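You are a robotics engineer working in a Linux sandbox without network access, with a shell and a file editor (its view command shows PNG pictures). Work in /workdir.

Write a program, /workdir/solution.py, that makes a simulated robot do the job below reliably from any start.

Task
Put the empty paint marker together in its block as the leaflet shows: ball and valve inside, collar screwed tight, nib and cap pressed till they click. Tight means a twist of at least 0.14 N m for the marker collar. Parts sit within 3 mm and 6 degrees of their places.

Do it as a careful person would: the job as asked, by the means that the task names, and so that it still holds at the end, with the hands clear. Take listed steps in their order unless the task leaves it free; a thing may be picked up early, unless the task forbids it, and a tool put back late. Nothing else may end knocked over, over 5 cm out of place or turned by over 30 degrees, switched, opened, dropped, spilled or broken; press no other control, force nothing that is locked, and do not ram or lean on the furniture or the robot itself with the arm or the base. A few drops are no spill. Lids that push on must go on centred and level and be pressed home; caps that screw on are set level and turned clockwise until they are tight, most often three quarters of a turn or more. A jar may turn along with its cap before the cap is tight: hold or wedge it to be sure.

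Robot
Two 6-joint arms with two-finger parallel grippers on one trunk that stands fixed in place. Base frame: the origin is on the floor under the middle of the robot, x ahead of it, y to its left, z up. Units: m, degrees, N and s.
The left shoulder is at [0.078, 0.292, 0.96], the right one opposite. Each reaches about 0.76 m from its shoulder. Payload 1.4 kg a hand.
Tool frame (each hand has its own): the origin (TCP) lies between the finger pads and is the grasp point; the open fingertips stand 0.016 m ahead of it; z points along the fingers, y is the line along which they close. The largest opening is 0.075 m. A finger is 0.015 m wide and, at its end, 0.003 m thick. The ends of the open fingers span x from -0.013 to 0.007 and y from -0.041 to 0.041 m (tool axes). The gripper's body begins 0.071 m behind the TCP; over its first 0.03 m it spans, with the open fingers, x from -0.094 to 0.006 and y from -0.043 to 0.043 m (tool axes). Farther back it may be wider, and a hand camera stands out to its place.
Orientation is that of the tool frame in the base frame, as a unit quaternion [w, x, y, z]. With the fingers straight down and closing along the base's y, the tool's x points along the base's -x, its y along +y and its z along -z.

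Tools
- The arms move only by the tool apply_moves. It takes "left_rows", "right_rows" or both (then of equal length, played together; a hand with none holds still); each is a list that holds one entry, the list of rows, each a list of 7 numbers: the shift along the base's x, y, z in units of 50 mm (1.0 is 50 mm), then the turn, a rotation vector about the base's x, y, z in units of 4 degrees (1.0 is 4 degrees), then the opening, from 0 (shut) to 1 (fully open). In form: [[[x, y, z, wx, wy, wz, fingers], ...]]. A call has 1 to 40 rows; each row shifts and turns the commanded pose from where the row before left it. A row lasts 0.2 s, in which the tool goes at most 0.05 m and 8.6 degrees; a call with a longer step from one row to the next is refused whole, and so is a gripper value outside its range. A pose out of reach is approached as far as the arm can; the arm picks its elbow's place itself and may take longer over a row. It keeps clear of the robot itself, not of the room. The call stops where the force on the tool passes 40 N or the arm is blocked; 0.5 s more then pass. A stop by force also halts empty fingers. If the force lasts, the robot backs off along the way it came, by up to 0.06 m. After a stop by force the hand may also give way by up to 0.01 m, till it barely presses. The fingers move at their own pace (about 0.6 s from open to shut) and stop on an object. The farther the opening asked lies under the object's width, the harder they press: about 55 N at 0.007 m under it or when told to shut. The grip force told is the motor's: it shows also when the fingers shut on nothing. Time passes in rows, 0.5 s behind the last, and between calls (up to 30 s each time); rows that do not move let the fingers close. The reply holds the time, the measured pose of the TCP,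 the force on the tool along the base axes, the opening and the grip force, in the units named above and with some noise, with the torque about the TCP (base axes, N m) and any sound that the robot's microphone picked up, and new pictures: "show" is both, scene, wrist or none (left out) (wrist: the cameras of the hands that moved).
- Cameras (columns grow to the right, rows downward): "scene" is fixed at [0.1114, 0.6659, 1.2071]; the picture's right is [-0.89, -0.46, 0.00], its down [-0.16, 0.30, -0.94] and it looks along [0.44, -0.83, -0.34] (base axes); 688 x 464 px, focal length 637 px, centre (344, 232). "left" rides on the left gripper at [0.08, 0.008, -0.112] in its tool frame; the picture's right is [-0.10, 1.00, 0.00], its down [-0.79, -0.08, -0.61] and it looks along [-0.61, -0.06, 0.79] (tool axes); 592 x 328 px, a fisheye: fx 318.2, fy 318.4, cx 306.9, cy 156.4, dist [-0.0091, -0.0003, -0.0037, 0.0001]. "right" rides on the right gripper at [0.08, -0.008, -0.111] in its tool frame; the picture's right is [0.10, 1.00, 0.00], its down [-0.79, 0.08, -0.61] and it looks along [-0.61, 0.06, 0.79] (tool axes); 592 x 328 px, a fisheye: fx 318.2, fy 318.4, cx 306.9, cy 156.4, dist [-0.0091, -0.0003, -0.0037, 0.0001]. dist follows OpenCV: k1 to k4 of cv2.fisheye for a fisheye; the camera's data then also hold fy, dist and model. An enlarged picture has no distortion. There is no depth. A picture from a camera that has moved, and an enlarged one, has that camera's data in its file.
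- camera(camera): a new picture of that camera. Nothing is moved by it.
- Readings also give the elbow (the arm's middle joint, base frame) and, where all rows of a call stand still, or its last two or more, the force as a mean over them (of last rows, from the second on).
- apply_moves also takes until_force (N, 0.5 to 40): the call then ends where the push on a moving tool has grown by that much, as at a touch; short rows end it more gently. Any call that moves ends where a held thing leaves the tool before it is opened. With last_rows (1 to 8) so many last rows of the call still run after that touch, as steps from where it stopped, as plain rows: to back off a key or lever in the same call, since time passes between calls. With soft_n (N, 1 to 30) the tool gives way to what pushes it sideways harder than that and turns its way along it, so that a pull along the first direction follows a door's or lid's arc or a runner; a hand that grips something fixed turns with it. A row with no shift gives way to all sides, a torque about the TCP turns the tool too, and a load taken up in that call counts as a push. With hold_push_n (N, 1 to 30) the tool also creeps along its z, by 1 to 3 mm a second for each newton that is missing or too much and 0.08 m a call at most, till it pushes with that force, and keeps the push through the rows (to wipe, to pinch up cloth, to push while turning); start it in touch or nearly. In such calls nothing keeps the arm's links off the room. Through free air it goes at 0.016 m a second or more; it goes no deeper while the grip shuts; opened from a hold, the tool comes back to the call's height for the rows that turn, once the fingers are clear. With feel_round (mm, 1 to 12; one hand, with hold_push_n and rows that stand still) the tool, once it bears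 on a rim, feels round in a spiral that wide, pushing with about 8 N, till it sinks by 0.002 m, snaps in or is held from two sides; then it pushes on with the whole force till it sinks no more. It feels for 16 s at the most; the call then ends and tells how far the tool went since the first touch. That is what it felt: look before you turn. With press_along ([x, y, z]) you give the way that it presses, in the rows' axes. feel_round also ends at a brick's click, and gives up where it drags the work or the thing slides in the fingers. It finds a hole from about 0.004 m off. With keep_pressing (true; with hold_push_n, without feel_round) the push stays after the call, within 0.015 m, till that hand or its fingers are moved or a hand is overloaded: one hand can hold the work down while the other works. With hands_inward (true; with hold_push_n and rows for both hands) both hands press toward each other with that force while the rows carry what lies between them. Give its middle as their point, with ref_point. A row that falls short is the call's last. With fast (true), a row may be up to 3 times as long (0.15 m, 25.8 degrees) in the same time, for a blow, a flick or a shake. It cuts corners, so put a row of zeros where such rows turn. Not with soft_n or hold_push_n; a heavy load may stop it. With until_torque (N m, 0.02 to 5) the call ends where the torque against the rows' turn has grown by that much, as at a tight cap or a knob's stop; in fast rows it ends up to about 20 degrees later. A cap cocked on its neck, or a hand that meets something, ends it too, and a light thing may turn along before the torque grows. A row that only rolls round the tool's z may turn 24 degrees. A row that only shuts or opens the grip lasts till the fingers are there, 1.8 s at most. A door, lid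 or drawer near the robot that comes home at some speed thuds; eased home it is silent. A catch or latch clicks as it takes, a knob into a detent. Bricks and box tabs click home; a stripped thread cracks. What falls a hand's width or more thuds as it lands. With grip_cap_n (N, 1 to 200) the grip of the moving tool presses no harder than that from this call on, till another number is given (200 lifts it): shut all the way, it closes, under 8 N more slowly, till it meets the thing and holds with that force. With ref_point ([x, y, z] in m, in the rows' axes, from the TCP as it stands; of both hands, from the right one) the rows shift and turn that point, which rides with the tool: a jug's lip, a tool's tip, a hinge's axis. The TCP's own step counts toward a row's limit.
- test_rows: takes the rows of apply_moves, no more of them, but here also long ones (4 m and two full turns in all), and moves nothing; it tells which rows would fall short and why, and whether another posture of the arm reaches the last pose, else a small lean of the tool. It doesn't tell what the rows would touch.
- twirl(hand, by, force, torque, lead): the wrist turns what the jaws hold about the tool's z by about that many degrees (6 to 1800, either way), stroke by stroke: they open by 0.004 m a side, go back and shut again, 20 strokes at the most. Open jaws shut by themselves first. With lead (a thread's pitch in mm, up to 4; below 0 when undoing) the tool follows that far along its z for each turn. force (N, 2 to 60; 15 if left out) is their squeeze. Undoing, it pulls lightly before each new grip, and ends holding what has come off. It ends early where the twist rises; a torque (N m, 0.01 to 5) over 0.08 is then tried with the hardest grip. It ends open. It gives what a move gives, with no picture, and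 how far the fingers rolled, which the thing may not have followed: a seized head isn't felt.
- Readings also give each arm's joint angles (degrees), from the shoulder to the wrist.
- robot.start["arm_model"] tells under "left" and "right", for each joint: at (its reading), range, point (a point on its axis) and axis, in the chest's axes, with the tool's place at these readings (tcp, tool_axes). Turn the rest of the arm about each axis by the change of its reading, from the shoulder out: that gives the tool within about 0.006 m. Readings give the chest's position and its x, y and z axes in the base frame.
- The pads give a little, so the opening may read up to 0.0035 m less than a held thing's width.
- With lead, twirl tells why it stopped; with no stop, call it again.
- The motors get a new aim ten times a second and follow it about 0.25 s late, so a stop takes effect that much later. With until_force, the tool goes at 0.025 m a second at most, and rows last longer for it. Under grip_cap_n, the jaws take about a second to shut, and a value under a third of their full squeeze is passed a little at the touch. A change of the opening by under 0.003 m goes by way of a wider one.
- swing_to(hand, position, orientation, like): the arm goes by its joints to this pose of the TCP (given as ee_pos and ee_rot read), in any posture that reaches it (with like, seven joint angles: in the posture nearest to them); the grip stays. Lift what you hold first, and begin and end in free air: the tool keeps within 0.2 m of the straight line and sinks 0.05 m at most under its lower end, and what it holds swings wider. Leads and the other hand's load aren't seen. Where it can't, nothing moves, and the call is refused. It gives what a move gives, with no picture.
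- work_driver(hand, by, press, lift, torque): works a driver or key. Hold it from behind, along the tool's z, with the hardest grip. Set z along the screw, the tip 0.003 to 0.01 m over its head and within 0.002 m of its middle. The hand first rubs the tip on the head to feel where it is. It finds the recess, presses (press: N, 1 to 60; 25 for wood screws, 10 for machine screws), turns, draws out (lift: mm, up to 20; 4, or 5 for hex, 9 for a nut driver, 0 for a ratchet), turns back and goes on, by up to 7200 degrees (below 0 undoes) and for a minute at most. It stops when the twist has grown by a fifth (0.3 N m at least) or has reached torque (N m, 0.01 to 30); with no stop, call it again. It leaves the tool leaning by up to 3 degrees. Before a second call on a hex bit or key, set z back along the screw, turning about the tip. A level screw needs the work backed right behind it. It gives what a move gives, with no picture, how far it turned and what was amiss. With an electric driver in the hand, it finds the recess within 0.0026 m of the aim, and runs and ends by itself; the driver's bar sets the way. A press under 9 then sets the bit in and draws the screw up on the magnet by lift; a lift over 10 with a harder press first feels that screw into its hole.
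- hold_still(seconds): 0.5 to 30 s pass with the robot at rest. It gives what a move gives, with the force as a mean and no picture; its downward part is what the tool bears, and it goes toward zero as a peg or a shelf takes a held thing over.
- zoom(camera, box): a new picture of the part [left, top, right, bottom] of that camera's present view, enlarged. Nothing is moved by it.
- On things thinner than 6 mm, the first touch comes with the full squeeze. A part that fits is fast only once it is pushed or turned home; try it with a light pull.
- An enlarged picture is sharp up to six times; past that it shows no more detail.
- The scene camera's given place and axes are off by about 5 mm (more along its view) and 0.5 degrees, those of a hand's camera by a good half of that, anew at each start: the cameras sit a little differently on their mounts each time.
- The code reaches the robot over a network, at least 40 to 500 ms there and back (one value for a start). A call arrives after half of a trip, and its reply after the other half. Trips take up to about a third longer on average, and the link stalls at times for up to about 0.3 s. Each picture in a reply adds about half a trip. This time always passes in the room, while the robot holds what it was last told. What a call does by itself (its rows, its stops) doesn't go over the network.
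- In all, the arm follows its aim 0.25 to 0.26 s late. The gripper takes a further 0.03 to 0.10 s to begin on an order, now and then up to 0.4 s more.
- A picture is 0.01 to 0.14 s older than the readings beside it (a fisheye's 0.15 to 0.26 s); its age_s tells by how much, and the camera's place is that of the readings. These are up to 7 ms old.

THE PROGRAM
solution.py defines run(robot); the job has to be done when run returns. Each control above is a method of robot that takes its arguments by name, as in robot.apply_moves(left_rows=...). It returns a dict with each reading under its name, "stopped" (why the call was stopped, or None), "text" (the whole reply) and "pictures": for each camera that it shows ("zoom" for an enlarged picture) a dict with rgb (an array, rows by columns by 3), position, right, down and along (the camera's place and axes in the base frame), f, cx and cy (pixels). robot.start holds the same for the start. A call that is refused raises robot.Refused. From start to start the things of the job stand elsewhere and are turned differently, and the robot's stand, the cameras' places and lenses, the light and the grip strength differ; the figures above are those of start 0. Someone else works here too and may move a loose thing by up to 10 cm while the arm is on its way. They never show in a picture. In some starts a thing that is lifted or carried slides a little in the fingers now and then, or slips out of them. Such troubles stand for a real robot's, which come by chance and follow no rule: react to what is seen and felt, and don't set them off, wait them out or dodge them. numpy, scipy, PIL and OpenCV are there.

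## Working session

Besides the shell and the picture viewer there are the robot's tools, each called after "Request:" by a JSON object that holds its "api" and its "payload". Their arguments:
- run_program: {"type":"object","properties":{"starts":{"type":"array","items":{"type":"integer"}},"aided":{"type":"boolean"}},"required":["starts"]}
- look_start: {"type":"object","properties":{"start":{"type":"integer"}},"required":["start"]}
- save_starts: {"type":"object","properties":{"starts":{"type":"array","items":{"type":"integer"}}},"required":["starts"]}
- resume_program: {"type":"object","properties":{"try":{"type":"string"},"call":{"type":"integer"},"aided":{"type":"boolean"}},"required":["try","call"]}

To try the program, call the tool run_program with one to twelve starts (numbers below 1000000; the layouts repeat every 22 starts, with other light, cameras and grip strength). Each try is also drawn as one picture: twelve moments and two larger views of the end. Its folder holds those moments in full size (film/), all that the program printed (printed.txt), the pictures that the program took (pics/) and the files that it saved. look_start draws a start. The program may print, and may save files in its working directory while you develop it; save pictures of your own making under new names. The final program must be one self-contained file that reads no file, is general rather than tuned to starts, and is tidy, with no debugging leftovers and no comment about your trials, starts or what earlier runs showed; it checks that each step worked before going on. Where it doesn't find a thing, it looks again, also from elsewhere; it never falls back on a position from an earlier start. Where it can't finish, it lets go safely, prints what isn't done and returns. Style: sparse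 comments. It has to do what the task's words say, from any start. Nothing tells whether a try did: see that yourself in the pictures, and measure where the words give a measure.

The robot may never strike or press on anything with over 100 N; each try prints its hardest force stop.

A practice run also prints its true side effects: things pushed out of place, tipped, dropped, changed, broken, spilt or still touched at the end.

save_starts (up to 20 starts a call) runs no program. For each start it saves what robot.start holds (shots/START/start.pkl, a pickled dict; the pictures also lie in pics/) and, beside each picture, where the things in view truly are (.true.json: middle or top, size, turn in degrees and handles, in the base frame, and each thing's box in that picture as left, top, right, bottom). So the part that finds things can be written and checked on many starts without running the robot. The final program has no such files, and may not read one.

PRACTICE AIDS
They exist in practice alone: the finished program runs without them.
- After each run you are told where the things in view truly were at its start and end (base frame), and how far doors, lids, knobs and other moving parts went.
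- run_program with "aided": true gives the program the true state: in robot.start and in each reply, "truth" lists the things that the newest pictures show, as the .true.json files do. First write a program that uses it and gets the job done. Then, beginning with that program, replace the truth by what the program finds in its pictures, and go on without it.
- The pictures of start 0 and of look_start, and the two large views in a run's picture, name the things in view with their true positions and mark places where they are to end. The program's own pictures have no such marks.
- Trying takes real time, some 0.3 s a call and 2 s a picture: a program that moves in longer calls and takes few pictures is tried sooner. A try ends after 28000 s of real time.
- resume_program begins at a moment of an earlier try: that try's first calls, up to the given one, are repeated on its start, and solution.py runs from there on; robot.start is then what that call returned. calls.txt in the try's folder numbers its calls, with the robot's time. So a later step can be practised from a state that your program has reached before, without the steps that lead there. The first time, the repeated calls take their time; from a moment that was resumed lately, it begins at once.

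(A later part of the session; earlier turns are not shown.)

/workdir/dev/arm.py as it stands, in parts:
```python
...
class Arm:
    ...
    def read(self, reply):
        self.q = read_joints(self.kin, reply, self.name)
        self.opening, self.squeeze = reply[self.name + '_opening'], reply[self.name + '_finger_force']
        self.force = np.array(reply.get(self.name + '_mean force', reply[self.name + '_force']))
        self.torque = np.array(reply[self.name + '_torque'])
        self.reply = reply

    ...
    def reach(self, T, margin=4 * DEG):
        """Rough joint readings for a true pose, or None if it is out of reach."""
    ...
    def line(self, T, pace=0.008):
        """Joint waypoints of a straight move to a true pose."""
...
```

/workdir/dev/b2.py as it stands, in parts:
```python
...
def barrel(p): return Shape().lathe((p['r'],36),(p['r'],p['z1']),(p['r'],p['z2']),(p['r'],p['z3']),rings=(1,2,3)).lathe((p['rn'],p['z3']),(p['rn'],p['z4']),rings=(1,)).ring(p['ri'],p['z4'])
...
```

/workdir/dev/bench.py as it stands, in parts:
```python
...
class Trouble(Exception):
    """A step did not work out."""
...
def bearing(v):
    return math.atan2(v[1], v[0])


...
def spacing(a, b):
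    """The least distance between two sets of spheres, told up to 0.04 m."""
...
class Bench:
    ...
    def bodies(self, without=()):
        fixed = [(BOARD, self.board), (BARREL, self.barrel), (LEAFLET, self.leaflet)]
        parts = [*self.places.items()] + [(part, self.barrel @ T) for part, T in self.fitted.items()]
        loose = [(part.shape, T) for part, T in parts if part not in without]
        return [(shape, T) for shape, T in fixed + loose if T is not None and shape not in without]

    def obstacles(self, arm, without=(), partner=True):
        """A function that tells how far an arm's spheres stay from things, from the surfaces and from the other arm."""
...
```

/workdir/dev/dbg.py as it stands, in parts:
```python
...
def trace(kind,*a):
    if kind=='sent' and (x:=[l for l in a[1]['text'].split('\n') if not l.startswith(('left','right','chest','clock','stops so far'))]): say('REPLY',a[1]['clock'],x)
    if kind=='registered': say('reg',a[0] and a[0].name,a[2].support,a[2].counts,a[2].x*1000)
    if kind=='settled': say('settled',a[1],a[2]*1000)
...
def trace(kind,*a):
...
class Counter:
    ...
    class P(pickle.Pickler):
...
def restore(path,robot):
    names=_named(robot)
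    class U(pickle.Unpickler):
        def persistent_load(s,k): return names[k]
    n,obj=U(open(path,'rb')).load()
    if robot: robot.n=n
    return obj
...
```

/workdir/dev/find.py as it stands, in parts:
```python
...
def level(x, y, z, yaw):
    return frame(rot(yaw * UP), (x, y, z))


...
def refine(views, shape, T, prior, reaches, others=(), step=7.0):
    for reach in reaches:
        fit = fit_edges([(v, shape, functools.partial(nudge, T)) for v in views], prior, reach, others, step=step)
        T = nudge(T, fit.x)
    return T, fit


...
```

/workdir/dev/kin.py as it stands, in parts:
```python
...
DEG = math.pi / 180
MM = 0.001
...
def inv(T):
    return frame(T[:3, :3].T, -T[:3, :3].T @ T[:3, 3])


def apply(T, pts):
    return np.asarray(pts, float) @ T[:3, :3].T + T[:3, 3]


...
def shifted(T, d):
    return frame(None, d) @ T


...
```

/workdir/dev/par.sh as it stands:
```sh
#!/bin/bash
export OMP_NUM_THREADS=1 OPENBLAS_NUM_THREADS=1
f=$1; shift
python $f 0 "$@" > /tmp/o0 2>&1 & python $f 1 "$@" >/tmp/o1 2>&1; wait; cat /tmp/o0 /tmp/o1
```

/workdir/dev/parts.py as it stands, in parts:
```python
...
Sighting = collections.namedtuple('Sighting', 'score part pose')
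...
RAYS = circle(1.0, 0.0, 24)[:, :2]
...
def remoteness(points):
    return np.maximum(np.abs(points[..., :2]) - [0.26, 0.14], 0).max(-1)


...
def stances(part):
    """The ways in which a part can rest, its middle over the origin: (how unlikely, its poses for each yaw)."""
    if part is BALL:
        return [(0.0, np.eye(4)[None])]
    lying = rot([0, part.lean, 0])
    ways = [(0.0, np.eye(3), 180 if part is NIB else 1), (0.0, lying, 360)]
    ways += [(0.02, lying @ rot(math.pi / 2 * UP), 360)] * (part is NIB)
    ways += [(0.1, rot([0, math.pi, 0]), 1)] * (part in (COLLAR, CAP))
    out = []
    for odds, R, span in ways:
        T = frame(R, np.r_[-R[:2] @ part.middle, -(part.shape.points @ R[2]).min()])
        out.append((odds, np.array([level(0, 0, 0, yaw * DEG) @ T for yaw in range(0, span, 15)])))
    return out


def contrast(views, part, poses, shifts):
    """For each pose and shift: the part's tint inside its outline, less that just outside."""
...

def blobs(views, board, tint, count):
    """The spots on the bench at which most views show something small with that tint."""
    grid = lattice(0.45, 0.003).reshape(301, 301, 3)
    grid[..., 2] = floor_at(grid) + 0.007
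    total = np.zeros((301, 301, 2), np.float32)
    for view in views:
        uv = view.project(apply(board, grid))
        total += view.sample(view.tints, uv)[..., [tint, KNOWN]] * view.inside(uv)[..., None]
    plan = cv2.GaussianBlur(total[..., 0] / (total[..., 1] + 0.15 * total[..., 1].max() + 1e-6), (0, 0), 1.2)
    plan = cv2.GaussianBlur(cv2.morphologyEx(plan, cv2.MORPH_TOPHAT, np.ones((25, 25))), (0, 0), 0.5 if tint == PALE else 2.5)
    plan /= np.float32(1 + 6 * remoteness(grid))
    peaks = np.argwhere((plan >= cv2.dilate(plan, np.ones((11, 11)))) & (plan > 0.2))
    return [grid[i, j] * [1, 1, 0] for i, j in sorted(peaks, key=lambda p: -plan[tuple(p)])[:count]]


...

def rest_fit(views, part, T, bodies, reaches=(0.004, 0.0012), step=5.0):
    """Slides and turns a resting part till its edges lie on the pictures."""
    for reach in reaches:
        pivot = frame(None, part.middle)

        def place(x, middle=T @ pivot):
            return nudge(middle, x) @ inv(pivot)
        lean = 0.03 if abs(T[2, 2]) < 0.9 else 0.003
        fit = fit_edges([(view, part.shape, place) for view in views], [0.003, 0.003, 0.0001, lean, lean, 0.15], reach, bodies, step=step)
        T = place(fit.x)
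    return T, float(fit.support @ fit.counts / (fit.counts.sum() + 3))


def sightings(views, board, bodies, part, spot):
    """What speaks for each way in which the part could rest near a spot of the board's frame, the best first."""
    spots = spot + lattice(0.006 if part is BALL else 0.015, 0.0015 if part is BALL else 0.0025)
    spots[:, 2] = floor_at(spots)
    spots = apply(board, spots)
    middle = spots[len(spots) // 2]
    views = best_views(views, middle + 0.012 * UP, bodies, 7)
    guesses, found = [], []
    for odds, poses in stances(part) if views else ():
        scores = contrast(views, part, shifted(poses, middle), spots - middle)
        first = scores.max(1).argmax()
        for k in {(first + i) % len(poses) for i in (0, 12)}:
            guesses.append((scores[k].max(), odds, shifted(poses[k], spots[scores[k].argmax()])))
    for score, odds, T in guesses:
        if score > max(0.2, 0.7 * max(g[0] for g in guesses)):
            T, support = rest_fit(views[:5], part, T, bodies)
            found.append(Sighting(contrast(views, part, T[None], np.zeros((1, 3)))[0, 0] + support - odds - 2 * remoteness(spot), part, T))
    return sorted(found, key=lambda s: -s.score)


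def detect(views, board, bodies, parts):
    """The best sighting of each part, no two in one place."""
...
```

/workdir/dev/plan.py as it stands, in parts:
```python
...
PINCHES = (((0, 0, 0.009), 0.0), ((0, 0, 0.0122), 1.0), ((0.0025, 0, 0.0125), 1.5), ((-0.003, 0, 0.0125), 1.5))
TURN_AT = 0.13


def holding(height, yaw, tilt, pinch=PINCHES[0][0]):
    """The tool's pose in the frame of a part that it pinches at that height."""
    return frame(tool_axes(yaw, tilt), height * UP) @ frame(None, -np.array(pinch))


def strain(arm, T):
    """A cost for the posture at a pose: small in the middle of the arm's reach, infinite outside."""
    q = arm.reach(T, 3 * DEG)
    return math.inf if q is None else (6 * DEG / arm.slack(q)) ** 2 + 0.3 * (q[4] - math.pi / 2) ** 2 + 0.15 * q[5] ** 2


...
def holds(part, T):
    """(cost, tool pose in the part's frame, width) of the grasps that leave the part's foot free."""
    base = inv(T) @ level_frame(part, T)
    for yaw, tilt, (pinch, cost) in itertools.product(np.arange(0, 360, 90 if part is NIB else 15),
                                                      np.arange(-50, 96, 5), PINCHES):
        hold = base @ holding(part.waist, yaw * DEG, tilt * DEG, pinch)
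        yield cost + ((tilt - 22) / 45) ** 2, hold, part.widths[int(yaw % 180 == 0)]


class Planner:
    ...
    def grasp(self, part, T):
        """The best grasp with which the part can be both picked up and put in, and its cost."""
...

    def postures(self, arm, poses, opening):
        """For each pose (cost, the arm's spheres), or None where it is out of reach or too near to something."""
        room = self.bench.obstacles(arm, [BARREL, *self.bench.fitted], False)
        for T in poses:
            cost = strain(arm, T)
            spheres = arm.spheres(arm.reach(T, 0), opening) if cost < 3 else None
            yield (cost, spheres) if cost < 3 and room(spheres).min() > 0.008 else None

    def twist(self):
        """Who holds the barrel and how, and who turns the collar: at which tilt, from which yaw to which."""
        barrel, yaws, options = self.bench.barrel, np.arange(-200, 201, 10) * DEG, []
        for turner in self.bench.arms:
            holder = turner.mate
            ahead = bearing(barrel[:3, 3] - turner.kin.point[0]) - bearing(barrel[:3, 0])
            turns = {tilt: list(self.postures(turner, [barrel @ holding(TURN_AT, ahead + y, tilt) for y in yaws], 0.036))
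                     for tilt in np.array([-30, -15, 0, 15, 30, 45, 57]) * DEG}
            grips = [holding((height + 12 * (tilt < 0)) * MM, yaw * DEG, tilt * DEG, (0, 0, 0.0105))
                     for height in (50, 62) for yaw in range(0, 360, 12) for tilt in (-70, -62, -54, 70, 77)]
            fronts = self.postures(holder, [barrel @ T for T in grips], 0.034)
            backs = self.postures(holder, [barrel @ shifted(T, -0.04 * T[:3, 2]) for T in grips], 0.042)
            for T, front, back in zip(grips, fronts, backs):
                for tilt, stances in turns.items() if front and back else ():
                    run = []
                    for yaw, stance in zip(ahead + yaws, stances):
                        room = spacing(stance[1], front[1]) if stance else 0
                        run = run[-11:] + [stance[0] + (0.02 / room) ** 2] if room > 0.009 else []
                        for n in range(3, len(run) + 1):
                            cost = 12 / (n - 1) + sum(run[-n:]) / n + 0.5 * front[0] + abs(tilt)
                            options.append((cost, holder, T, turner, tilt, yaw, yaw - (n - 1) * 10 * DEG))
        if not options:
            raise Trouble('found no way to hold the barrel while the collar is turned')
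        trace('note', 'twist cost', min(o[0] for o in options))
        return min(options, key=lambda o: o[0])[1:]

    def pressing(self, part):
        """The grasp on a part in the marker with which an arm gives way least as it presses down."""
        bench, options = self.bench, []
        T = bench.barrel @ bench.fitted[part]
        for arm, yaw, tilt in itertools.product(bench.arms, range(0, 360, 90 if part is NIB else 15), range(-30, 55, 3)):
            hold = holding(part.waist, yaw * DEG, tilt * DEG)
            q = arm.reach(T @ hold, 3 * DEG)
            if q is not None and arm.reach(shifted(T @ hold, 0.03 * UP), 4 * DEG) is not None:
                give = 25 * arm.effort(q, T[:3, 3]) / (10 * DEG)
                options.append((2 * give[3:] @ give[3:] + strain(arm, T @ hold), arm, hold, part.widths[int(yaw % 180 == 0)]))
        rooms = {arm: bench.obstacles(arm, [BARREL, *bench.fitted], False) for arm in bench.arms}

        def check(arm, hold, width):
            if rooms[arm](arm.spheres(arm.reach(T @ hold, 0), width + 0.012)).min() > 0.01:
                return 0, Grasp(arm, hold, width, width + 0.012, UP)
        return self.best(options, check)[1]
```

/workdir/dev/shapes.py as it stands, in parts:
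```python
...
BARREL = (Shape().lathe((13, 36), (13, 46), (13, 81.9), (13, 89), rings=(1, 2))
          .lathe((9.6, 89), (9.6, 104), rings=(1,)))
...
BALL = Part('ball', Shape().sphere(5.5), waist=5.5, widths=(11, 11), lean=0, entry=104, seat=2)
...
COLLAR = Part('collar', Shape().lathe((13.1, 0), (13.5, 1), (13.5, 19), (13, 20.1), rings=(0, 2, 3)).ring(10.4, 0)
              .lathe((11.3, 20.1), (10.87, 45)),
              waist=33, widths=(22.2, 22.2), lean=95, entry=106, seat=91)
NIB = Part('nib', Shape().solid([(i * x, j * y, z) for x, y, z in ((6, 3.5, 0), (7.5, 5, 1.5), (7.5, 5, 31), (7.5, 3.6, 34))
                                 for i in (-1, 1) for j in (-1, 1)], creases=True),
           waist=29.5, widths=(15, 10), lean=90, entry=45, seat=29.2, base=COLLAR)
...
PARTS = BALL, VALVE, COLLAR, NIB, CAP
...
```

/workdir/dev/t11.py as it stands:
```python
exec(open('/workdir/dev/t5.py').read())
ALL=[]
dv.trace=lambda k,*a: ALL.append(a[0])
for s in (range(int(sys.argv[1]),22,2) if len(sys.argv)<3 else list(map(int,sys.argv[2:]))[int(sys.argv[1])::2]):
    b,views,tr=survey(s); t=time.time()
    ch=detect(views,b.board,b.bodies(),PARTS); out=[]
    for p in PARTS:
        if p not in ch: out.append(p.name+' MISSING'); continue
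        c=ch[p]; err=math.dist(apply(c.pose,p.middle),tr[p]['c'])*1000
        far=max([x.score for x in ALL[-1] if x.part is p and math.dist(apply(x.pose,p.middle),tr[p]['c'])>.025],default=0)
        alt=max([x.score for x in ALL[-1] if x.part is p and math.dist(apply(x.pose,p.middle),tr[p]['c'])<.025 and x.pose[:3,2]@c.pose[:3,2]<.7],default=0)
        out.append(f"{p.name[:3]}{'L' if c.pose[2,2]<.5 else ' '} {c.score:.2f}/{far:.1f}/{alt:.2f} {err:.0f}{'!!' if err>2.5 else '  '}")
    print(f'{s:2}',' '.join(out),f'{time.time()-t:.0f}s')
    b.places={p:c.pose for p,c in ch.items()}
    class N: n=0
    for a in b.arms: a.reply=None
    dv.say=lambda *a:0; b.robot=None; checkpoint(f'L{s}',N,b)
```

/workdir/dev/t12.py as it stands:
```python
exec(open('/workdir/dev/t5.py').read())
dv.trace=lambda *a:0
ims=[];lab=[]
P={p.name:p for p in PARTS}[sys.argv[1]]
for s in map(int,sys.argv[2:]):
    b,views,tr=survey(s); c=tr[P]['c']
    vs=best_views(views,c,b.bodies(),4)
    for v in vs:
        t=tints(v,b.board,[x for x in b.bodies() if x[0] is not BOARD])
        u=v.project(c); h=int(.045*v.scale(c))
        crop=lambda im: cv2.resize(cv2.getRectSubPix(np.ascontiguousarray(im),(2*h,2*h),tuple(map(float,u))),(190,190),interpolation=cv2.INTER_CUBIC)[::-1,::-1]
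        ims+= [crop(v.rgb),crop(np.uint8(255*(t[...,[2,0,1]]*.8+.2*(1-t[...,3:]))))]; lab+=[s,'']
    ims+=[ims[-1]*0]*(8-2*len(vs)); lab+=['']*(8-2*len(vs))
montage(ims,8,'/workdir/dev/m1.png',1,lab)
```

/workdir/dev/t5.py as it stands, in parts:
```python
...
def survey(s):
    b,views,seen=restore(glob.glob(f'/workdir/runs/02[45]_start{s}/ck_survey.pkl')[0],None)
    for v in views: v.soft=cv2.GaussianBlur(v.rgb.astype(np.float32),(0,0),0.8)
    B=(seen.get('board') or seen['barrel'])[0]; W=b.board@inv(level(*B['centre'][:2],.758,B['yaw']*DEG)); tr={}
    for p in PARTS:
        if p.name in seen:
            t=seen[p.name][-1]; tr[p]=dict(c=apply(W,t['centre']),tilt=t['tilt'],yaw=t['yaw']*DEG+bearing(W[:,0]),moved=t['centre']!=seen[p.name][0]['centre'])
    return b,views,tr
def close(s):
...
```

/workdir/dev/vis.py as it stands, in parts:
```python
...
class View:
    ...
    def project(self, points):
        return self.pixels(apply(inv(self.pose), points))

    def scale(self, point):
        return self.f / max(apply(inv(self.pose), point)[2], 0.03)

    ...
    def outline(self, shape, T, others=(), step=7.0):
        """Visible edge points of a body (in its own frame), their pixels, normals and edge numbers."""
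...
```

View /workdir/dev/m2.png

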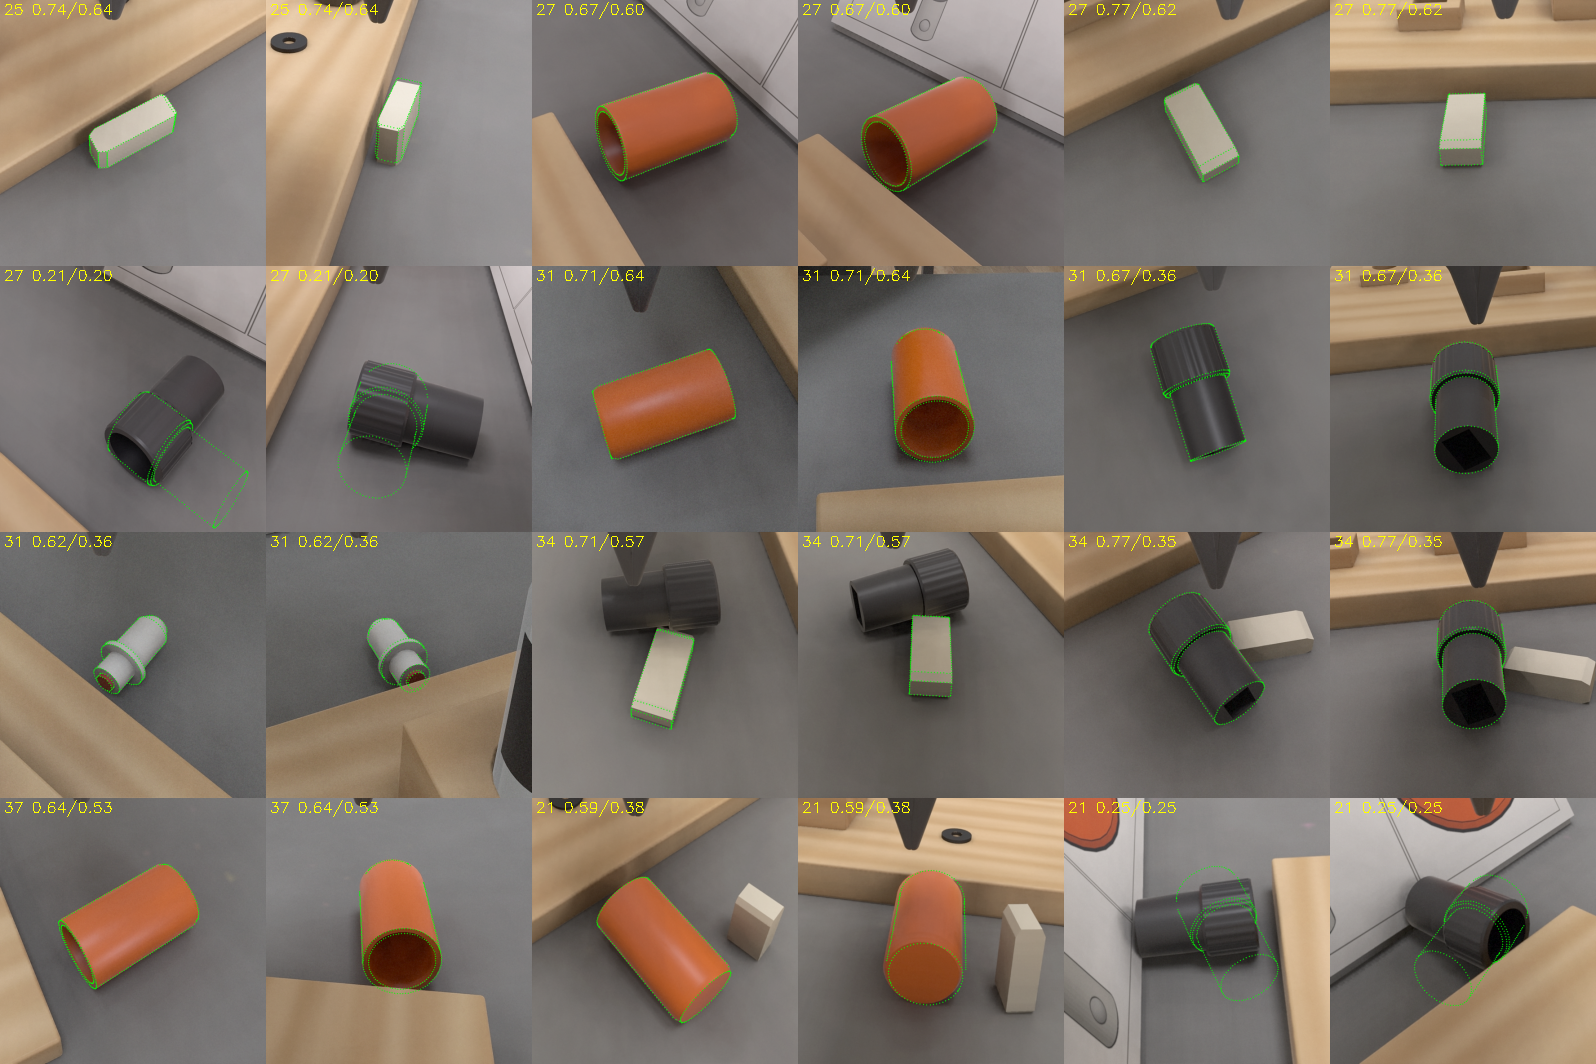

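```bash
cd /workdir && python - <<'E'
s=open('dev/parts.py').read()
s=s.replace("for yaw in range(0, span, 15)","for yaw in range(0, span, 10)")
s=s.replace('''def blobs(views''','''def likeness(views, part, poses, shifts):
    """For each pose and shift: the share of the part's edges that have an edge of the picture near them."""
    total, middle = 0, apply(poses[0], part.middle)
    for view in views:
        k = 1.5 / MM / view.scale(middle)
        corner = view.project(middle) * k - 90
        patch = cv2.warpAffine(view.soft, np.c_[np.eye(2) * k, -corner], (180, 180), borderMode=cv2.BORDER_REPLICATE)
        gy, gx = np.gradient(np.log(cv2.GaussianBlur(patch, (0, 0), 0.6) + 45), axis=(0, 1))
        power = [((gx * x + gy * y) ** 2).mean(-1) for x, y in RAYS[:12]]
        edges = np.array([cv2.GaussianBlur(cv2.dilate((p / (power[0] + power[6] + 0.025 ** 2)) ** 6, np.ones((5, 5))), (0, 0), 0.8)
                          for p in power])
        moves = view.project(middle + shifts) - view.project(middle)
        rows = []
        for T in poses:
            _, uv, normals, _ = view.outline(part.shape, T, (), 3.5 / k)
            j, i = np.clip(np.rint((uv + moves[:, None]) * k - corner), 0, 179).astype(int).transpose(2, 0, 1)
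            rows.append(edges[np.abs(normals @ RAYS[:12].T).argmax(1), i, j].sum(1) / (len(uv) + 3))
        total += np.array(rows)
    return total / len(views)


def blobs(views''')
s=s.replace('''        T = place(fit.x)
    return T, float(fit.support @ fit.counts / (fit.counts.sum() + 3))
''','''        T = place(fit.x)
    return T, agreement(views, part.shape, T, bodies)
''')
s=s.replace('''def rest_fit(''','''def agreement(views, shape, T, bodies):
    """How well a body's edges lie on the pictures, each of which may be a little off."""
    fits = [refine([view], shape, T, [0.0003] * 3 + [0.003] * 3, (0.0012,), bodies, 5.0)[1] for view in views]
    return float(sum(fit.support @ fit.counts for fit in fits) / (sum(fit.counts[0] for fit in fits) + 3))


def rest_fit(''')
a=s.index("    for odds, poses in stances(part) if views")
b=s.index("    return sorted(found")
s=s[:a]+'''    for odds, poses in stances(part) if views else ():
        scores = contrast(views, part, shifted(poses, middle), spots - middle)
        if scores.max() > 0.15:
            scores += 1.5 * likeness(views[:4], part, shifted(poses, middle), spots - middle)
            first = scores.max(1).argmax()
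            for k in {first, (first + 18) % len(poses)}:
                guesses.append((scores[k].max(), odds, shifted(poses[k], spots[scores[k].argmax()])))
    for score, odds, T in guesses:
        if score > 0.75 * max(g[0] for g in guesses):
            T, support = rest_fit(views[:5], part, T, bodies)
            score = contrast(views, part, T[None], np.zeros((1, 3)))[0, 0] + support
            found.append(Sighting(score - odds - 2 * remoteness(spot), part, T))
'''+s[b:]
open('dev/parts.py','w').write(s)
E
cat > dev/t14.py <<'E'
exec(open('/workdir/dev/t5.py').read())
dv.trace=lambda *a:0
ims=[];lab=[]
for s in [24,25,26,27,30,31,33,34,35,37,38,21][int(sys.argv[1])::2]:
    b,out,tr=close(s); line=[]; t=time.time()
    for p,vs in out.items():
        c=apply(b.places[p],p.middle); bodies=b.bodies([p])
        ss=sightings(vs,b.board,bodies,p,apply(inv(b.board),c)*[1,1,0])
        if not ss: line.append(f'{p.name} none {len(vs)}'); continue
        T=ss[0].pose; txt=f'{p.name[:3]}{"L" if abs(T[2,2])<.5 else ""} '+'/'.join(f'{x.score:.2f}({agreement(vs,p.shape,x.pose,bodies):.2f})' for x in ss[:2])
        line.append(txt+f' e{math.dist(apply(T,p.middle),tr[p]["c"])*1000:.0f}')
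    print(s,' | '.join(line),int(time.time()-t))
E
dev/par.sh dev/t14.py; dev/par.sh dev/t11.py | sort -n
```

```text
24 cap 1.75(0.80)/1.36(0.50) e0 | nib 1.80(0.89) e1 | val 1.72(0.78) e1 | colL 1.30(0.79) e1 | bal 1.65(0.75) e1 3
26 cap 1.76(0.80)/1.38(0.52) e0 | nib 1.75(0.80) e1 | val 1.79(0.84) e1 | bal 1.48(0.78) e1 | colL 1.25(0.81) e1 3
30 cap 1.79(0.84)/1.37(0.52) e1 | val 1.47(0.85) e1 | nib 1.77(0.83) e1 | colL 1.29(0.84) e1 | bal 1.46(0.75) e1 3
33 capL 1.83(0.87)/1.61(0.64) e1 | val 1.79(0.84) e1 | nib 1.79(0.85) e1 | col 1.50(0.81)/0.98(0.36) e1 | bal 1.46(0.77) e1 3
35 cap 1.81(0.86)/1.39(0.54) e1 | val 1.75(0.82) e1 | nib 1.78(0.86) e1 | bal 1.50(0.70) e1 | colL 1.14(0.80) e0 3
38 nib 1.76(0.84) e0 | capL 1.84(0.88)/1.48(0.52) e0 | valL 1.52(0.79) e1 | bal 1.46(0.71) e1 | col 1.44(0.77)/0.93(0.34) e1 4
25 cap 1.77(0.83)/1.36(0.52) e1 | nibL 1.76(0.87)/1.55(0.66) e1 | val 1.72(0.84) e1 | col 1.72(0.84)/0.99(0.31) e1 | bal 1.42(0.68) e1 3
27 capL 1.74(0.78)/1.63(0.67) e1 | nibL 1.73(0.80)/1.57(0.64) e1 | bal 1.41(0.65) e1 | val 1.45(0.88) e1 | colL 1.21(0.77) e1 4
31 capL 1.76(0.79)/1.67(0.71) e1 | nib 1.75(0.82) e1 | colL 1.33(0.80) e1 | bal 1.52(0.75) e1 | valL 1.49(0.80) e1 4
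34 cap 1.77(0.82)/1.38(0.53) e1 | bal 1.39(0.62) e1 | val 1.53(0.89) e1 | nibL 1.80(0.85)/1.49(0.55) e2 | colL 1.26(0.81) e1 4
37 capL 1.74(0.78)/1.58(0.62) e1 | nib 1.78(0.84) e1 | val 1.74(0.79) e1 | bal 1.50(0.71) e1 2
21 capL 1.83(0.86)/1.52(0.55) e1 | val 1.74(0.80) e1 | bal 1.37(0.61) e1 | colL 0.99(0.82) e1 | nib 1.82(0.88) e1 4
 0 bal  1.42/1.0/0.00 0   val  1.78/1.2/0.00 1   col  1.62/0.0/1.10 1   nib  1.76/1.4/0.00 0   cap  1.88/0.0/1.70 0   22s
 1 bal  0.95/1.0/0.00 4!! val  1.49/1.2/1.44 1   col  1.75/0.8/1.24 1   nib  1.67/1.4/0.00 0   cap  1.90/0.0/1.64 0   28s
 2 bal  1.34/1.0/0.00 3!! val  1.73/1.3/0.00 1   colL 1.37/0.0/0.00 1   nib  1.86/1.5/0.00 1   cap  1.91/0.6/1.65 0   17s
 3 bal  1.22/1.1/0.00 4!! val  1.76/1.4/0.00 1   col  1.65/0.8/1.15 1   nibL 1.80/1.4/1.78 1   cap  1.84/0.0/1.62 1   20s
 4 bal  1.32/1.0/0.00 1   val  1.69/1.2/0.00 1   colL 1.24/0.0/1.01 1   nib  1.69/1.3/0.00 0   cap  1.89/0.0/1.67 0   25s
 5 bal  1.46/0.9/0.00 2   val  1.50/1.3/0.00 0   colL 1.14/0.9/0.00 1   nibL 1.58/1.1/1.53 0   capL 1.81/0.0/1.73 2   22s
 6 bal  1.40/1.2/0.00 2   val  1.58/1.1/0.00 1   col  1.73/0.8/1.25 1   nib  1.75/1.2/0.00 1   cap  1.83/0.0/1.59 1   24s
 7 bal  1.44/1.0/0.00 2   val  1.76/1.3/0.00 1   col  1.70/0.7/1.23 1   nib  1.81/1.4/0.00 0   cap  1.86/0.0/1.68 0   26s
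 8 bal  1.24/0.8/0.00 3!! val  1.75/1.3/0.00 1   colL 1.38/0.7/0.00 0   nib  1.80/1.5/0.00 1   cap  1.87/0.6/1.65 1   18s
 9 bal  1.39/1.0/0.00 1   valL 1.37/1.2/1.18 1   colL 1.28/0.7/1.10 1   nib  1.74/1.2/0.00 1   capL 1.86/0.0/1.85 1   24s
10 bal  1.15/0.9/0.00 2   val  1.72/1.1/0.00 1   col  1.67/0.7/1.22 1   nib  1.57/1.3/0.00 1   cap  1.87/0.0/1.63 1   30s
11 bal  1.25/1.0/0.00 2   val  1.72/1.2/0.00 1   col  1.58/0.0/1.09 1   nib  1.67/1.5/0.00 0   capL 1.90/0.0/1.78 1   22s
12 bal  1.44/0.7/0.00 1   val  1.51/1.1/0.00 1   colL 1.30/0.7/0.91 1   nibL 1.39/1.1/1.37 1   cap  1.86/0.4/1.67 1   22s
13 bal  1.23/0.9/0.00 3!! val  1.67/1.1/0.00 1   colL 1.20/0.6/0.93 1   nib  1.57/1.4/0.00 1   cap  1.89/0.0/1.69 1   22s
14 bal  1.35/1.1/0.00 1   val  1.71/1.2/0.00 1   col  1.75/0.8/1.31 1   nib  1.79/1.4/0.00 1   cap  1.80/0.0/1.55 0   21s
15 bal  1.37/1.1/0.00 2   val  1.75/1.3/0.00 1   colL 1.08/0.0/0.81 1   nib  1.78/1.5/0.00 0   capL 1.83/0.0/1.83 1   35s
16 bal  1.42/0.8/0.00 1   valL 1.47/1.3/1.28 1   col  1.72/0.0/1.22 1   nib  1.78/1.3/0.00 0   capL 1.77/0.0/1.72 1   30s
17 bal  1.47/1.1/0.00 2   val  1.76/1.3/0.00 1   col  1.74/0.0/1.25 1   nib  1.76/1.4/0.00 0   cap  1.89/0.0/1.70 1   18s
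18 bal  1.18/0.9/0.00 3!! val  1.48/1.2/0.00 1   col  1.58/0.5/1.13 1   nib  1.25/1.2/0.00 6!! cap  1.66/0.0/1.46 1   26s
19 bal  1.21/0.8/0.00 3!! val  1.52/1.1/0.00 1   col  1.65/0.7/1.17 1   nib  1.74/1.1/0.00 0   cap  1.87/0.5/1.62 1   34s
20 bal  1.44/0.7/0.00 0   val  1.61/1.2/0.00 1   col  1.75/0.8/1.29 1   nib  1.62/1.2/0.00 1   capL 1.84/0.0/1.78 0   18s
21 bal  1.43/0.9/0.00 1   val  1.67/0.9/0.00 1   colL 1.33/0.5/1.13 1   nib  1.26/1.3/0.00 1   capL 1.83/0.0/1.82 1   24s
```

```bash
cd /workdir && sed -i 's/likeness(views\[:4\]/likeness(views[:3]/' dev/parts.py && rm -f dev/m1.png; python dev/t12.py nib 18; cp dev/m1.png /tmp/a.png; python dev/t12.py ball 1 3;  python -c "
import cv2,numpy as np
cv2.imwrite('dev/m1.png',np.vstack([cv2.imread('/tmp/a.png'),cv2.imread('dev/m1.png')]))"; python - <<'E'
exec(open('/workdir/dev/t5.py').read())
for s,p in ((18,NIB),(1,BALL),(3,BALL),(2,BALL),(8,BALL)):
    b,v,tr=survey(s); print(s,apply(inv(b.board),tr[p]['c'])*1000,tr[p])
E
```

```text
18 [ 108.19 -102.53   -1.  ] {'c': array([ 0.45, -0.08,  0.77]), 'tilt': 0, 'yaw': -1.753335416305953, 'moved': False}
1 [192.  31.   5.] {'c': array([ 0.54, -0.15,  0.77]), 'tilt': 0, 'yaw': -2.922042490359946, 'moved': False}
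3 [118.79  35.36   5.  ] {'c': array([0.56, 0.01, 0.76]), 'tilt': 0, 'yaw': 2.716470555431301, 'moved': False}
2 [189. -40.   5.] {'c': array([ 0.53, -0.2 ,  0.75]), 'tilt': 0, 'yaw': -1.0977764738956806, 'moved': False}
8 [13.44 47.38  5.  ] {'c': array([0.48, 0.11, 0.76]), 'tilt': 0, 'yaw': -1.109805249775328, 'moved': False}
```

View /workdir/dev/m1.png

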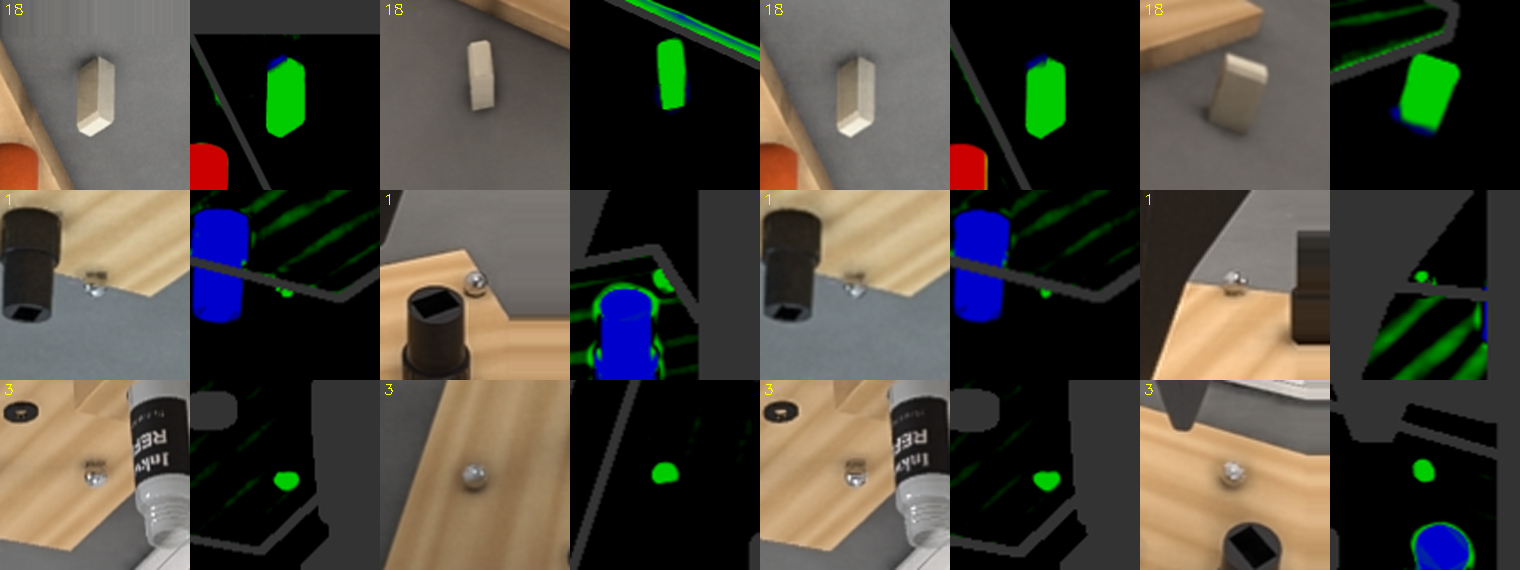

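```bash
cd /workdir && sed -i 's/np.arange(-50, 96, 5), PINCHES/np.arange(-75, 96, 5), PINCHES/' dev/plan.py && cat > dev/t15.py <<'E'
exec(open('/workdir/dev/t5.py').read())
dv.trace=lambda k,*a: k=='note' and line.append(f'tw{a[1]:.1f}')
for s in (range(int(sys.argv[1]),22,2) if len(sys.argv)<3 else list(map(int,sys.argv[2:]))[int(sys.argv[1])::2]):
    b=restore(f'/tmp/w/ck_L{s}.pkl',None); P=Planner(b); line=[]; t=time.time()
    for p in PARTS:
        T=b.places[p]; c,g=P.grasp(p,T)
        line.append(f"{p.name[:3]}{'L' if T[2,2]<.5 else ' '} {c:4.1f} "+(f"{g.arm.name[0]}{math.degrees(math.atan2(-g.hold[2,0],-g.hold[2,2])):4.0f}" if g else '-----'))
        b.places.pop(p); b.fitted[p]=level(0,0,p.seat+(.091 if p.base else 0),s*.7)
        if p is COLLAR:
            try: x=P.twist(); line.append(f'{(x[4]-x[5])/DEG:3.0f}')
            except Trouble: line.append('NO TWIST')
        if p.base and not P.pressing(p): line.append('NO PRESS')
    print(f'{s:2}',' '.join(line),int(time.time()-t))
E
dev/par.sh dev/t15.py | sort -n
```

```text
 0 bal   1.9 r  50 val   1.2 l  40 col   1.1 l  35 tw5.0  60 nib   1.5 l  40 cap   1.3 l  45 8
 1 bal   2.5 r  25 val   2.0 r  45 col   1.1 r  35 tw3.5 110 nib   2.3 l  50 cap   1.1 l  35 13
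 2 bal   2.6 r  40 val   1.4 l  40 colL  inf ----- tw5.6  50 nib   1.5 l  45 cap   1.4 l  50 9
 3 bal   2.1 r  30 val   1.6 l  45 col   1.0 r  35 tw3.4 110 nibL  inf ----- cap   3.3 l  60 42
 4 bal   2.8 l  35 val   1.1 l  40 colL  4.6 l -45 NO TWIST nib   1.8 l  35 cap   1.2 l  40 10
 5 bal   2.2 l  30 val   1.0 l  30 colL  inf ----- tw3.1 100 nibL  4.3 r  60 capL  4.7 l -45 19
 6 bal   2.2 l  10 val   1.0 r  35 col   1.1 r  35 tw3.3 110 nib   1.1 l  20 cap   1.0 l  25 17
 7 bal   1.7 l  55 val   1.3 r  40 col   1.1 r  40 tw10.2  20 nib   1.2 r  40 cap   1.2 r  40 5
 8 bal   2.7 l  10 val   3.7 l   5 colL  inf ----- tw3.8  80 nib   1.7 l  45 cap   1.1 r  35 55
 9 bal   2.2 l  40 valL  8.8 r -65 colL  4.0 l -45 tw3.4  90 nib   1.1 r  20 capL  inf ----- 54
10 bal   2.1 r   5 val   1.0 l  35 col   1.0 r  30 tw2.9  90 nib   1.1 r  20 cap   1.2 l  40 21
11 bal   1.3 r  45 val   1.0 l  30 col   1.5 l  35 tw3.9  70 nib   1.3 l  30 capL  3.8 l -40 9
12 bal   2.1 r  30 val   1.0 l  30 colL  6.4 r  85 tw3.0  90 nibL  6.9 l  80 cap   1.3 r  45 26
13 bal   2.0 l  10 val   1.0 l  35 colL  inf ----- tw3.4 110 nib   1.3 l  20 cap   1.1 l  35 19
14 bal   2.7 r  45 val   1.1 l  35 col   1.3 r  45 tw4.9  80 nib   1.2 l  30 cap   1.0 l  35 23
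15 bal   1.8 r  45 val   1.5 l  50 colL  4.1 r -45 tw4.0  90 nib   1.4 r  40 capL  2.2 r  65 9
16 bal   1.4 r  50 valL  2.0 l  60 col   1.0 r  35 tw3.5 110 nib   2.0 l  45 capL  2.0 r  55 7
17 bal   2.4 l  45 val   1.4 l  40 col   1.1 l  35 tw3.9  70 nib   inf ----- cap   1.2 r  40 17
18 bal   2.7 l   5 val   1.1 r  35 col   0.9 l  25 tw3.8  80 nib   1.2 r  35 cap   1.0 l  30 35
19 bal   2.0 l  30 val   1.0 l  30 col   2.1 r  45 tw3.5 110 nib   2.8 l  60 cap   1.1 l  35 17
20 bal   2.3 r  40 val   1.2 r  40 col   1.2 r  40 tw4.8  80 nib   1.1 l  30 capL  4.9 l -55 17
21 bal   2.0 l  10 val   1.0 r  35 colL  inf ----- tw3.6 100 nib   1.0 l  30 capL  3.4 l  80 18
```

```bash
cd /workdir && cat > dev/t16.py <<'E'
exec(open('/workdir/dev/t5.py').read())
for s in (4,7):
    b=restore(f'/tmp/w/ck_L{s}.pkl',None); P=Planner(b); barrel=b.barrel
    print(s,barrel[:3,3],[(a.name,a.kin.point[0],a.bias[:6]/DEG) for a in b.arms])
    for p in PARTS[:3]: b.places.pop(p); b.fitted[p]=level(0,0,p.seat,0)
    for arm in b.arms:
        ahead=bearing(barrel[:3,3]-arm.kin.point[0])-bearing(barrel[:3,0]); yaws=np.arange(-180,181,10)*DEG
        for tilt in (-30,-15,0,15,30,45,57,68):
            print(arm.name[0],'turn',f'{tilt:4}',''.join('.' if x is None else str(int(x[0])) for x in P.postures(arm,[barrel@holding(TURN_AT,ahead+y,tilt*DEG) for y in yaws],.036)))
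        for tilt in (-70,-62,-54,-45,50,60,70,77):
            print(arm.name[0],'hold',f'{tilt:4}',' '.join(''.join('.' if x is None else str(int(x[0])) for x in P.postures(arm,[barrel@holding(h*MM,ahead+y,tilt*DEG,(0,0,.0105)) for y in yaws],.034)) for h in (50,62,74)))
E
python dev/t16.py
```

```text
4 [0.56 0.08 0.75] [('left', array([0.06, 0.3 , 0.92]), array([ 0.41, -0.45, -0.12, -2.92,  1.35,  0.62])), ('right', array([ 0.06, -0.3 ,  0.92]), array([-0.98, -0.27,  0.73,  0.09, -1.44, -2.9 ]))]
l turn  -30 ......1.......................1......
l turn  -15 .....................................
l turn    0 .....................................
l turn   15 .....................................
l turn   30 ..............100000000..............
l turn   45 ............1000000000000............
l turn   57 ............00000000000002...........
l turn   68 ............10000000000001...........
l hold  -70 ..................................... ..................................... .....................................
l hold  -62 ..................................... ..................................... .......1.............................
l hold  -54 ..................................... .......1............................. .......1.............................
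l hold  -45 ..................................... ......11............................. ......11......................1......
l hold   50 ..................................... ...........200000000000001........... ............00000000000001...........
l hold   60 ..................................... ...........1...00000000000........... ...........10.000000000000...........
l hold   70 ..................................... ...............000000000............. ...........1...000000000.............
l hold   77 ..................................... ..................................... ................00000000.............
r turn  -30 .....................................
r turn  -15 .....................................
r turn    0 .....................................
r turn   15 .....................................
r turn   30 .....................................
r turn   45 ...............2000002...............
r turn   57 ..............000000000..............
r turn   68 .............00000000000.............
r hold  -70 ..................................... ..................................... .....................................
r hold  -62 ..................................... ..................................... .....................................
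r hold  -54 ..................................... ..................................... .....................................
r hold  -45 ..................................... ..................................... .....................................
r hold   50 ..................................... ..............000000000.............. ..............000000000..............
r hold   60 ..................................... .............00000000000............. .............00000000000.............
r hold   70 ..................................... .............00000..00001............ .............00000..00002............
r hold   77 ..................................... ............10000.................... ............10000....................
7 [ 0.57 -0.05  0.76] [('left', array([0.06, 0.3 , 0.92]), array([-0.04, -0.51,  0.3 ,  1.5 , -0.37, -3.05])), ('right', array([ 0.06, -0.3 ,  0.92]), array([-0.59, -0.61,  0.71, -2.96, -0.79, -2.75]))]
l turn  -30 .....................................
l turn  -15 .....................................
l turn    0 .....................................
l turn   15 .....................................
l turn   30 .....................................
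l turn   45 ..............100000001..............
l turn   57 .............00000000000.............
l turn   68 ............0000000000001............
l hold  -70 ..................................... ..................................... .....................................
l hold  -62 ..................................... ..................................... .....................................
l hold  -54 ..................................... ..................................... .....................................
l hold  -45 ..................................... ..................................... .....................................
l hold   50 ..................................... .............00000000000............. .............00000000001.............
l hold   60 ..................................... ............100000000000............. ............100000000000.............
l hold   70 ..................................... ..............00000000001............ ............0000000000001............
l hold   77 ..................................... .................00000001............ .................00000001............
r turn  -30 ......1.......................1......
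r turn  -15 .....................................
r turn    0 .....................................
r turn   15 .....................................
r turn   30 ..............10000000...............
r turn   45 ............1000000000002............
r turn   57 ............0000000000000............
r turn   68 ...........10000000000000............
r hold  -70 ..................................... ..................................... .....................................
r hold  -62 ..................................... ..................................... .............................1.......
r hold  -54 ..................................... .............................11...... .............................11......
r hold  -45 ..................................... .............................11...... .............................21......
r hold   50 ..................................... ...........10000000000000............ ...........20000000000000............
r hold   60 ..................................... ...........1000000000...0............ ...........10000000000..0............
r hold   70 ..................................... ...........1100000000...12........... ...........1100000000...12...........
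r hold   77 ..................................... ...........2100000000................ ...........2100000000................
```

```bash
cd /workdir && python - <<'E'
s=open('dev/plan.py').read()
s=s.replace("[-30, -15, 0, 15, 30, 45, 57]","[-30, -15, 0, 15, 30, 45, 57, 68, 78]")
s=s.replace("""            grips = [holding((height + 12 * (tilt < 0)) * MM, yaw * DEG, tilt * DEG, (0, 0, 0.0105))
                     for height in (50, 62) for yaw in range(0, 360, 12) for tilt in (-70, -62, -54, 70, 77)]""",
"""            grips = [holding(height * MM, yaw * DEG, tilt * DEG, (0, 0, 0.0105))
                     for height in (50, 62, 74) for yaw in range(0, 360, 10) for tilt in (-70, -62, -54, 70, 77)]""")
open('dev/plan.py','w').write(s)
E
cat > dev/t16.py <<'E'
exec(open('/workdir/dev/t5.py').read())
dv.trace=lambda k,*a: k=='note' and line.append(f'tw{a[1]:.1f}')
for s in range(int(sys.argv[1]),22,2):
    b=restore(f'/tmp/w/ck_L{s}.pkl',None); P=Planner(b); barrel=b.barrel; line=[]; t=time.time()
    for p in PARTS[:3]: b.places.pop(p); b.fitted[p]=level(0,0,p.seat,0)
    try:
        h,g,tu,tilt,a,c=P.twist(); print(s,barrel[:2,3],line,h.name,'hold tilt',round(math.degrees(math.atan2(-g[2,0],-g[2,2]))),'z',round(apply(g,(0,0,.0105))[2]*1000),'turn',round(tilt/DEG),round((a-c)/DEG),int(time.time()-t))
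    except Trouble: print(s,'none')
E
dev/par.sh dev/t16.py | sort -n
```

```text
0 [0.56 0.02] ['tw4.5'] left hold tilt -54 z 74 turn 68 80 5
1 [0.51 0.04] ['tw3.6'] right hold tilt -62 z 74 turn 45 110 7
2 [ 0.57 -0.01] ['tw4.8'] right hold tilt -54 z 62 turn 78 90 4
3 [0.46 0.07] ['tw3.3'] right hold tilt -62 z 74 turn 45 110 9
4 none
5 [ 0.43 -0.09] ['tw3.0'] left hold tilt -54 z 62 turn 0 90 10
6 [0.44 0.07] ['tw3.3'] right hold tilt -62 z 74 turn 45 110 10
7 [ 0.57 -0.05] ['tw8.5'] right hold tilt 77 z 62 turn 68 30 5
8 [0.44 0.08] ['tw3.9'] right hold tilt -54 z 74 turn 57 90 9
9 [ 0.42 -0.08] ['tw2.9'] left hold tilt -54 z 62 turn 0 90 12
10 [ 0.41 -0.09] ['tw2.9'] left hold tilt -54 z 62 turn 0 90 10
11 [0.5  0.09] ['tw3.6'] left hold tilt -54 z 62 turn 68 90 7
12 [ 0.42 -0.08] ['tw3.0'] left hold tilt -54 z 62 turn 0 90 11
13 [0.44 0.07] ['tw3.4'] right hold tilt -62 z 74 turn 45 110 10
14 [0.51 0.07] ['tw4.3'] left hold tilt -54 z 74 turn 78 90 7
15 [ 0.56 -0.06] ['tw3.9'] right hold tilt -62 z 74 turn 68 90 5
16 [ 0.51 -0.01] ['tw3.6'] right hold tilt -62 z 74 turn 57 110 7
17 [0.51 0.04] ['tw3.7'] left hold tilt -54 z 62 turn 68 100 7
18 [0.44 0.07] ['tw3.7'] left hold tilt -54 z 62 turn 68 100 12
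19 [0.5  0.03] ['tw3.5'] right hold tilt -62 z 74 turn 45 110 9
20 [0.5  0.07] ['tw3.5'] right hold tilt -62 z 74 turn 45 110 8
21 [0.44 0.08] ['tw3.5'] right hold tilt -54 z 62 turn 57 100 9
```

```bash
cd /workdir && python - <<'E'
s=open('dev/plan.py').read()
a=s.index("    def postures(")
b=s.index("    def pressing(")
s=s[:a]+'''    def postures(self, arm, poses, opening):
        """For each pose (cost, the arm's spheres), or None where it is out of reach or too near to something."""
        room = self.bench.obstacles(arm, [BARREL, *self.bench.fitted], False)
        for T in poses:
            cost = strain(arm, T)
            spheres = arm.spheres(arm.reach(T, 0), opening) if cost < 5 else None
            yield (cost, spheres) if cost < 5 and room(spheres).min() > 0.006 else None

    def twist(self):
        """Who holds the barrel and how, and who turns the collar: at which tilt, from which yaw to which."""
        barrel, yaws, options = self.bench.barrel, np.arange(-130, 131, 10) * DEG, []
        grips = [holding(height * MM, yaw * DEG, tilt * DEG, TIPS)
                 for height in (50, 62, 72) for yaw in range(0, 360, 6) for tilt in (-70, -62, -54, -47, 70, 77)]
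        for turner in self.bench.arms:
            holder = turner.mate
            ahead = bearing(barrel[:3, 3] - turner.kin.point[0]) - bearing(barrel[:3, 0])
            turns = {tilt: list(self.postures(turner, [barrel @ holding(TURN_AT, ahead + y, tilt, TIPS) for y in yaws], TURN_GAPE))
                     for tilt in np.array([-30, -15, 0, 15, 30, 45, 57, 68, 78]) * DEG}
            fronts = self.postures(holder, [barrel @ T for T in grips], 0.027)
            backs = self.postures(holder, [barrel @ shifted(T, -0.035 * T[:3, 2]) for T in grips], 0.042)
            for T, front, back in zip(grips, fronts, backs):
                for tilt, stances in turns.items() if front and back else ():
                    run = []
                    for yaw, stance in zip(ahead + yaws, stances):
                        room = spacing(stance[1], front[1]) if stance else 0
                        run = run[-11:] + [stance[0] + (0.02 / room) ** 2] if room > 0.007 else []
                        for n in range(3, len(run) + 1):
                            cost = 12 / (n - 1) + sum(run[-n:]) / n + 0.5 * front[0] + abs(tilt)
                            options.append((cost, holder, T, turner, tilt, yaw, yaw - (n - 1) * 10 * DEG))
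        if not options:
            raise Trouble('found no way to hold the barrel while the collar is turned')
        trace('note', 'twist cost', min(o[0] for o in options))
        return min(options, key=lambda o: o[0])[1:]

'''+s[b:]
s=s.replace("TURN_AT = 0.13\n","TIPS = (0, 0, 0.0105)\nTURN_AT, TURN_GAPE = 0.13, 0.033\n")
open('dev/plan.py','w').write(s)
E
dev/par.sh dev/t16.py | sort -n
```

```text
0 [0.56 0.02] ['tw4.0'] left hold tilt -54 z 62 turn 68 90 12
1 [0.51 0.04] ['tw3.3'] right hold tilt -62 z 72 turn 45 110 15
2 [ 0.57 -0.01] ['tw3.7'] right hold tilt -62 z 72 turn 57 90 9
3 [0.46 0.07] ['tw3.2'] right hold tilt -62 z 72 turn 45 110 18
4 [0.56 0.08] ['tw7.4'] left hold tilt 77 z 62 turn 78 50 6
5 [ 0.43 -0.09] ['tw2.7'] left hold tilt -62 z 72 turn 0 110 18
6 [0.44 0.07] ['tw3.1'] right hold tilt -62 z 72 turn 45 110 17
7 [ 0.57 -0.05] ['tw6.1'] left hold tilt -47 z 62 turn 78 90 6
8 [0.44 0.08] ['tw3.7'] right hold tilt -54 z 72 turn 57 100 15
9 [ 0.42 -0.08] ['tw2.9'] left hold tilt -54 z 62 turn 0 90 19
10 [ 0.41 -0.09] ['tw2.9'] left hold tilt -54 z 62 turn 0 90 21
11 [0.5  0.09] ['tw3.5'] left hold tilt -54 z 62 turn 68 100 12
12 [ 0.42 -0.08] ['tw3.0'] left hold tilt -54 z 62 turn 0 90 21
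13 [0.44 0.07] ['tw3.1'] right hold tilt -54 z 62 turn 0 90 20
14 [0.51 0.07] ['tw3.7'] right hold tilt -62 z 72 turn 45 110 15
15 [ 0.56 -0.06] ['tw3.7'] right hold tilt -62 z 72 turn 68 100 13
16 [ 0.51 -0.01] ['tw3.4'] right hold tilt -62 z 72 turn 57 110 17
17 [0.51 0.04] ['tw3.6'] left hold tilt -54 z 62 turn 68 100 16
18 [0.44 0.07] ['tw3.1'] right hold tilt -54 z 62 turn 0 90 23
19 [0.5  0.03] ['tw3.3'] right hold tilt -62 z 72 turn 45 110 15
20 [0.5  0.07] ['tw3.3'] right hold tilt -62 z 72 turn 45 110 15
21 [0.44 0.08] ['tw2.9'] right hold tilt -54 z 62 turn 0 90 22
```

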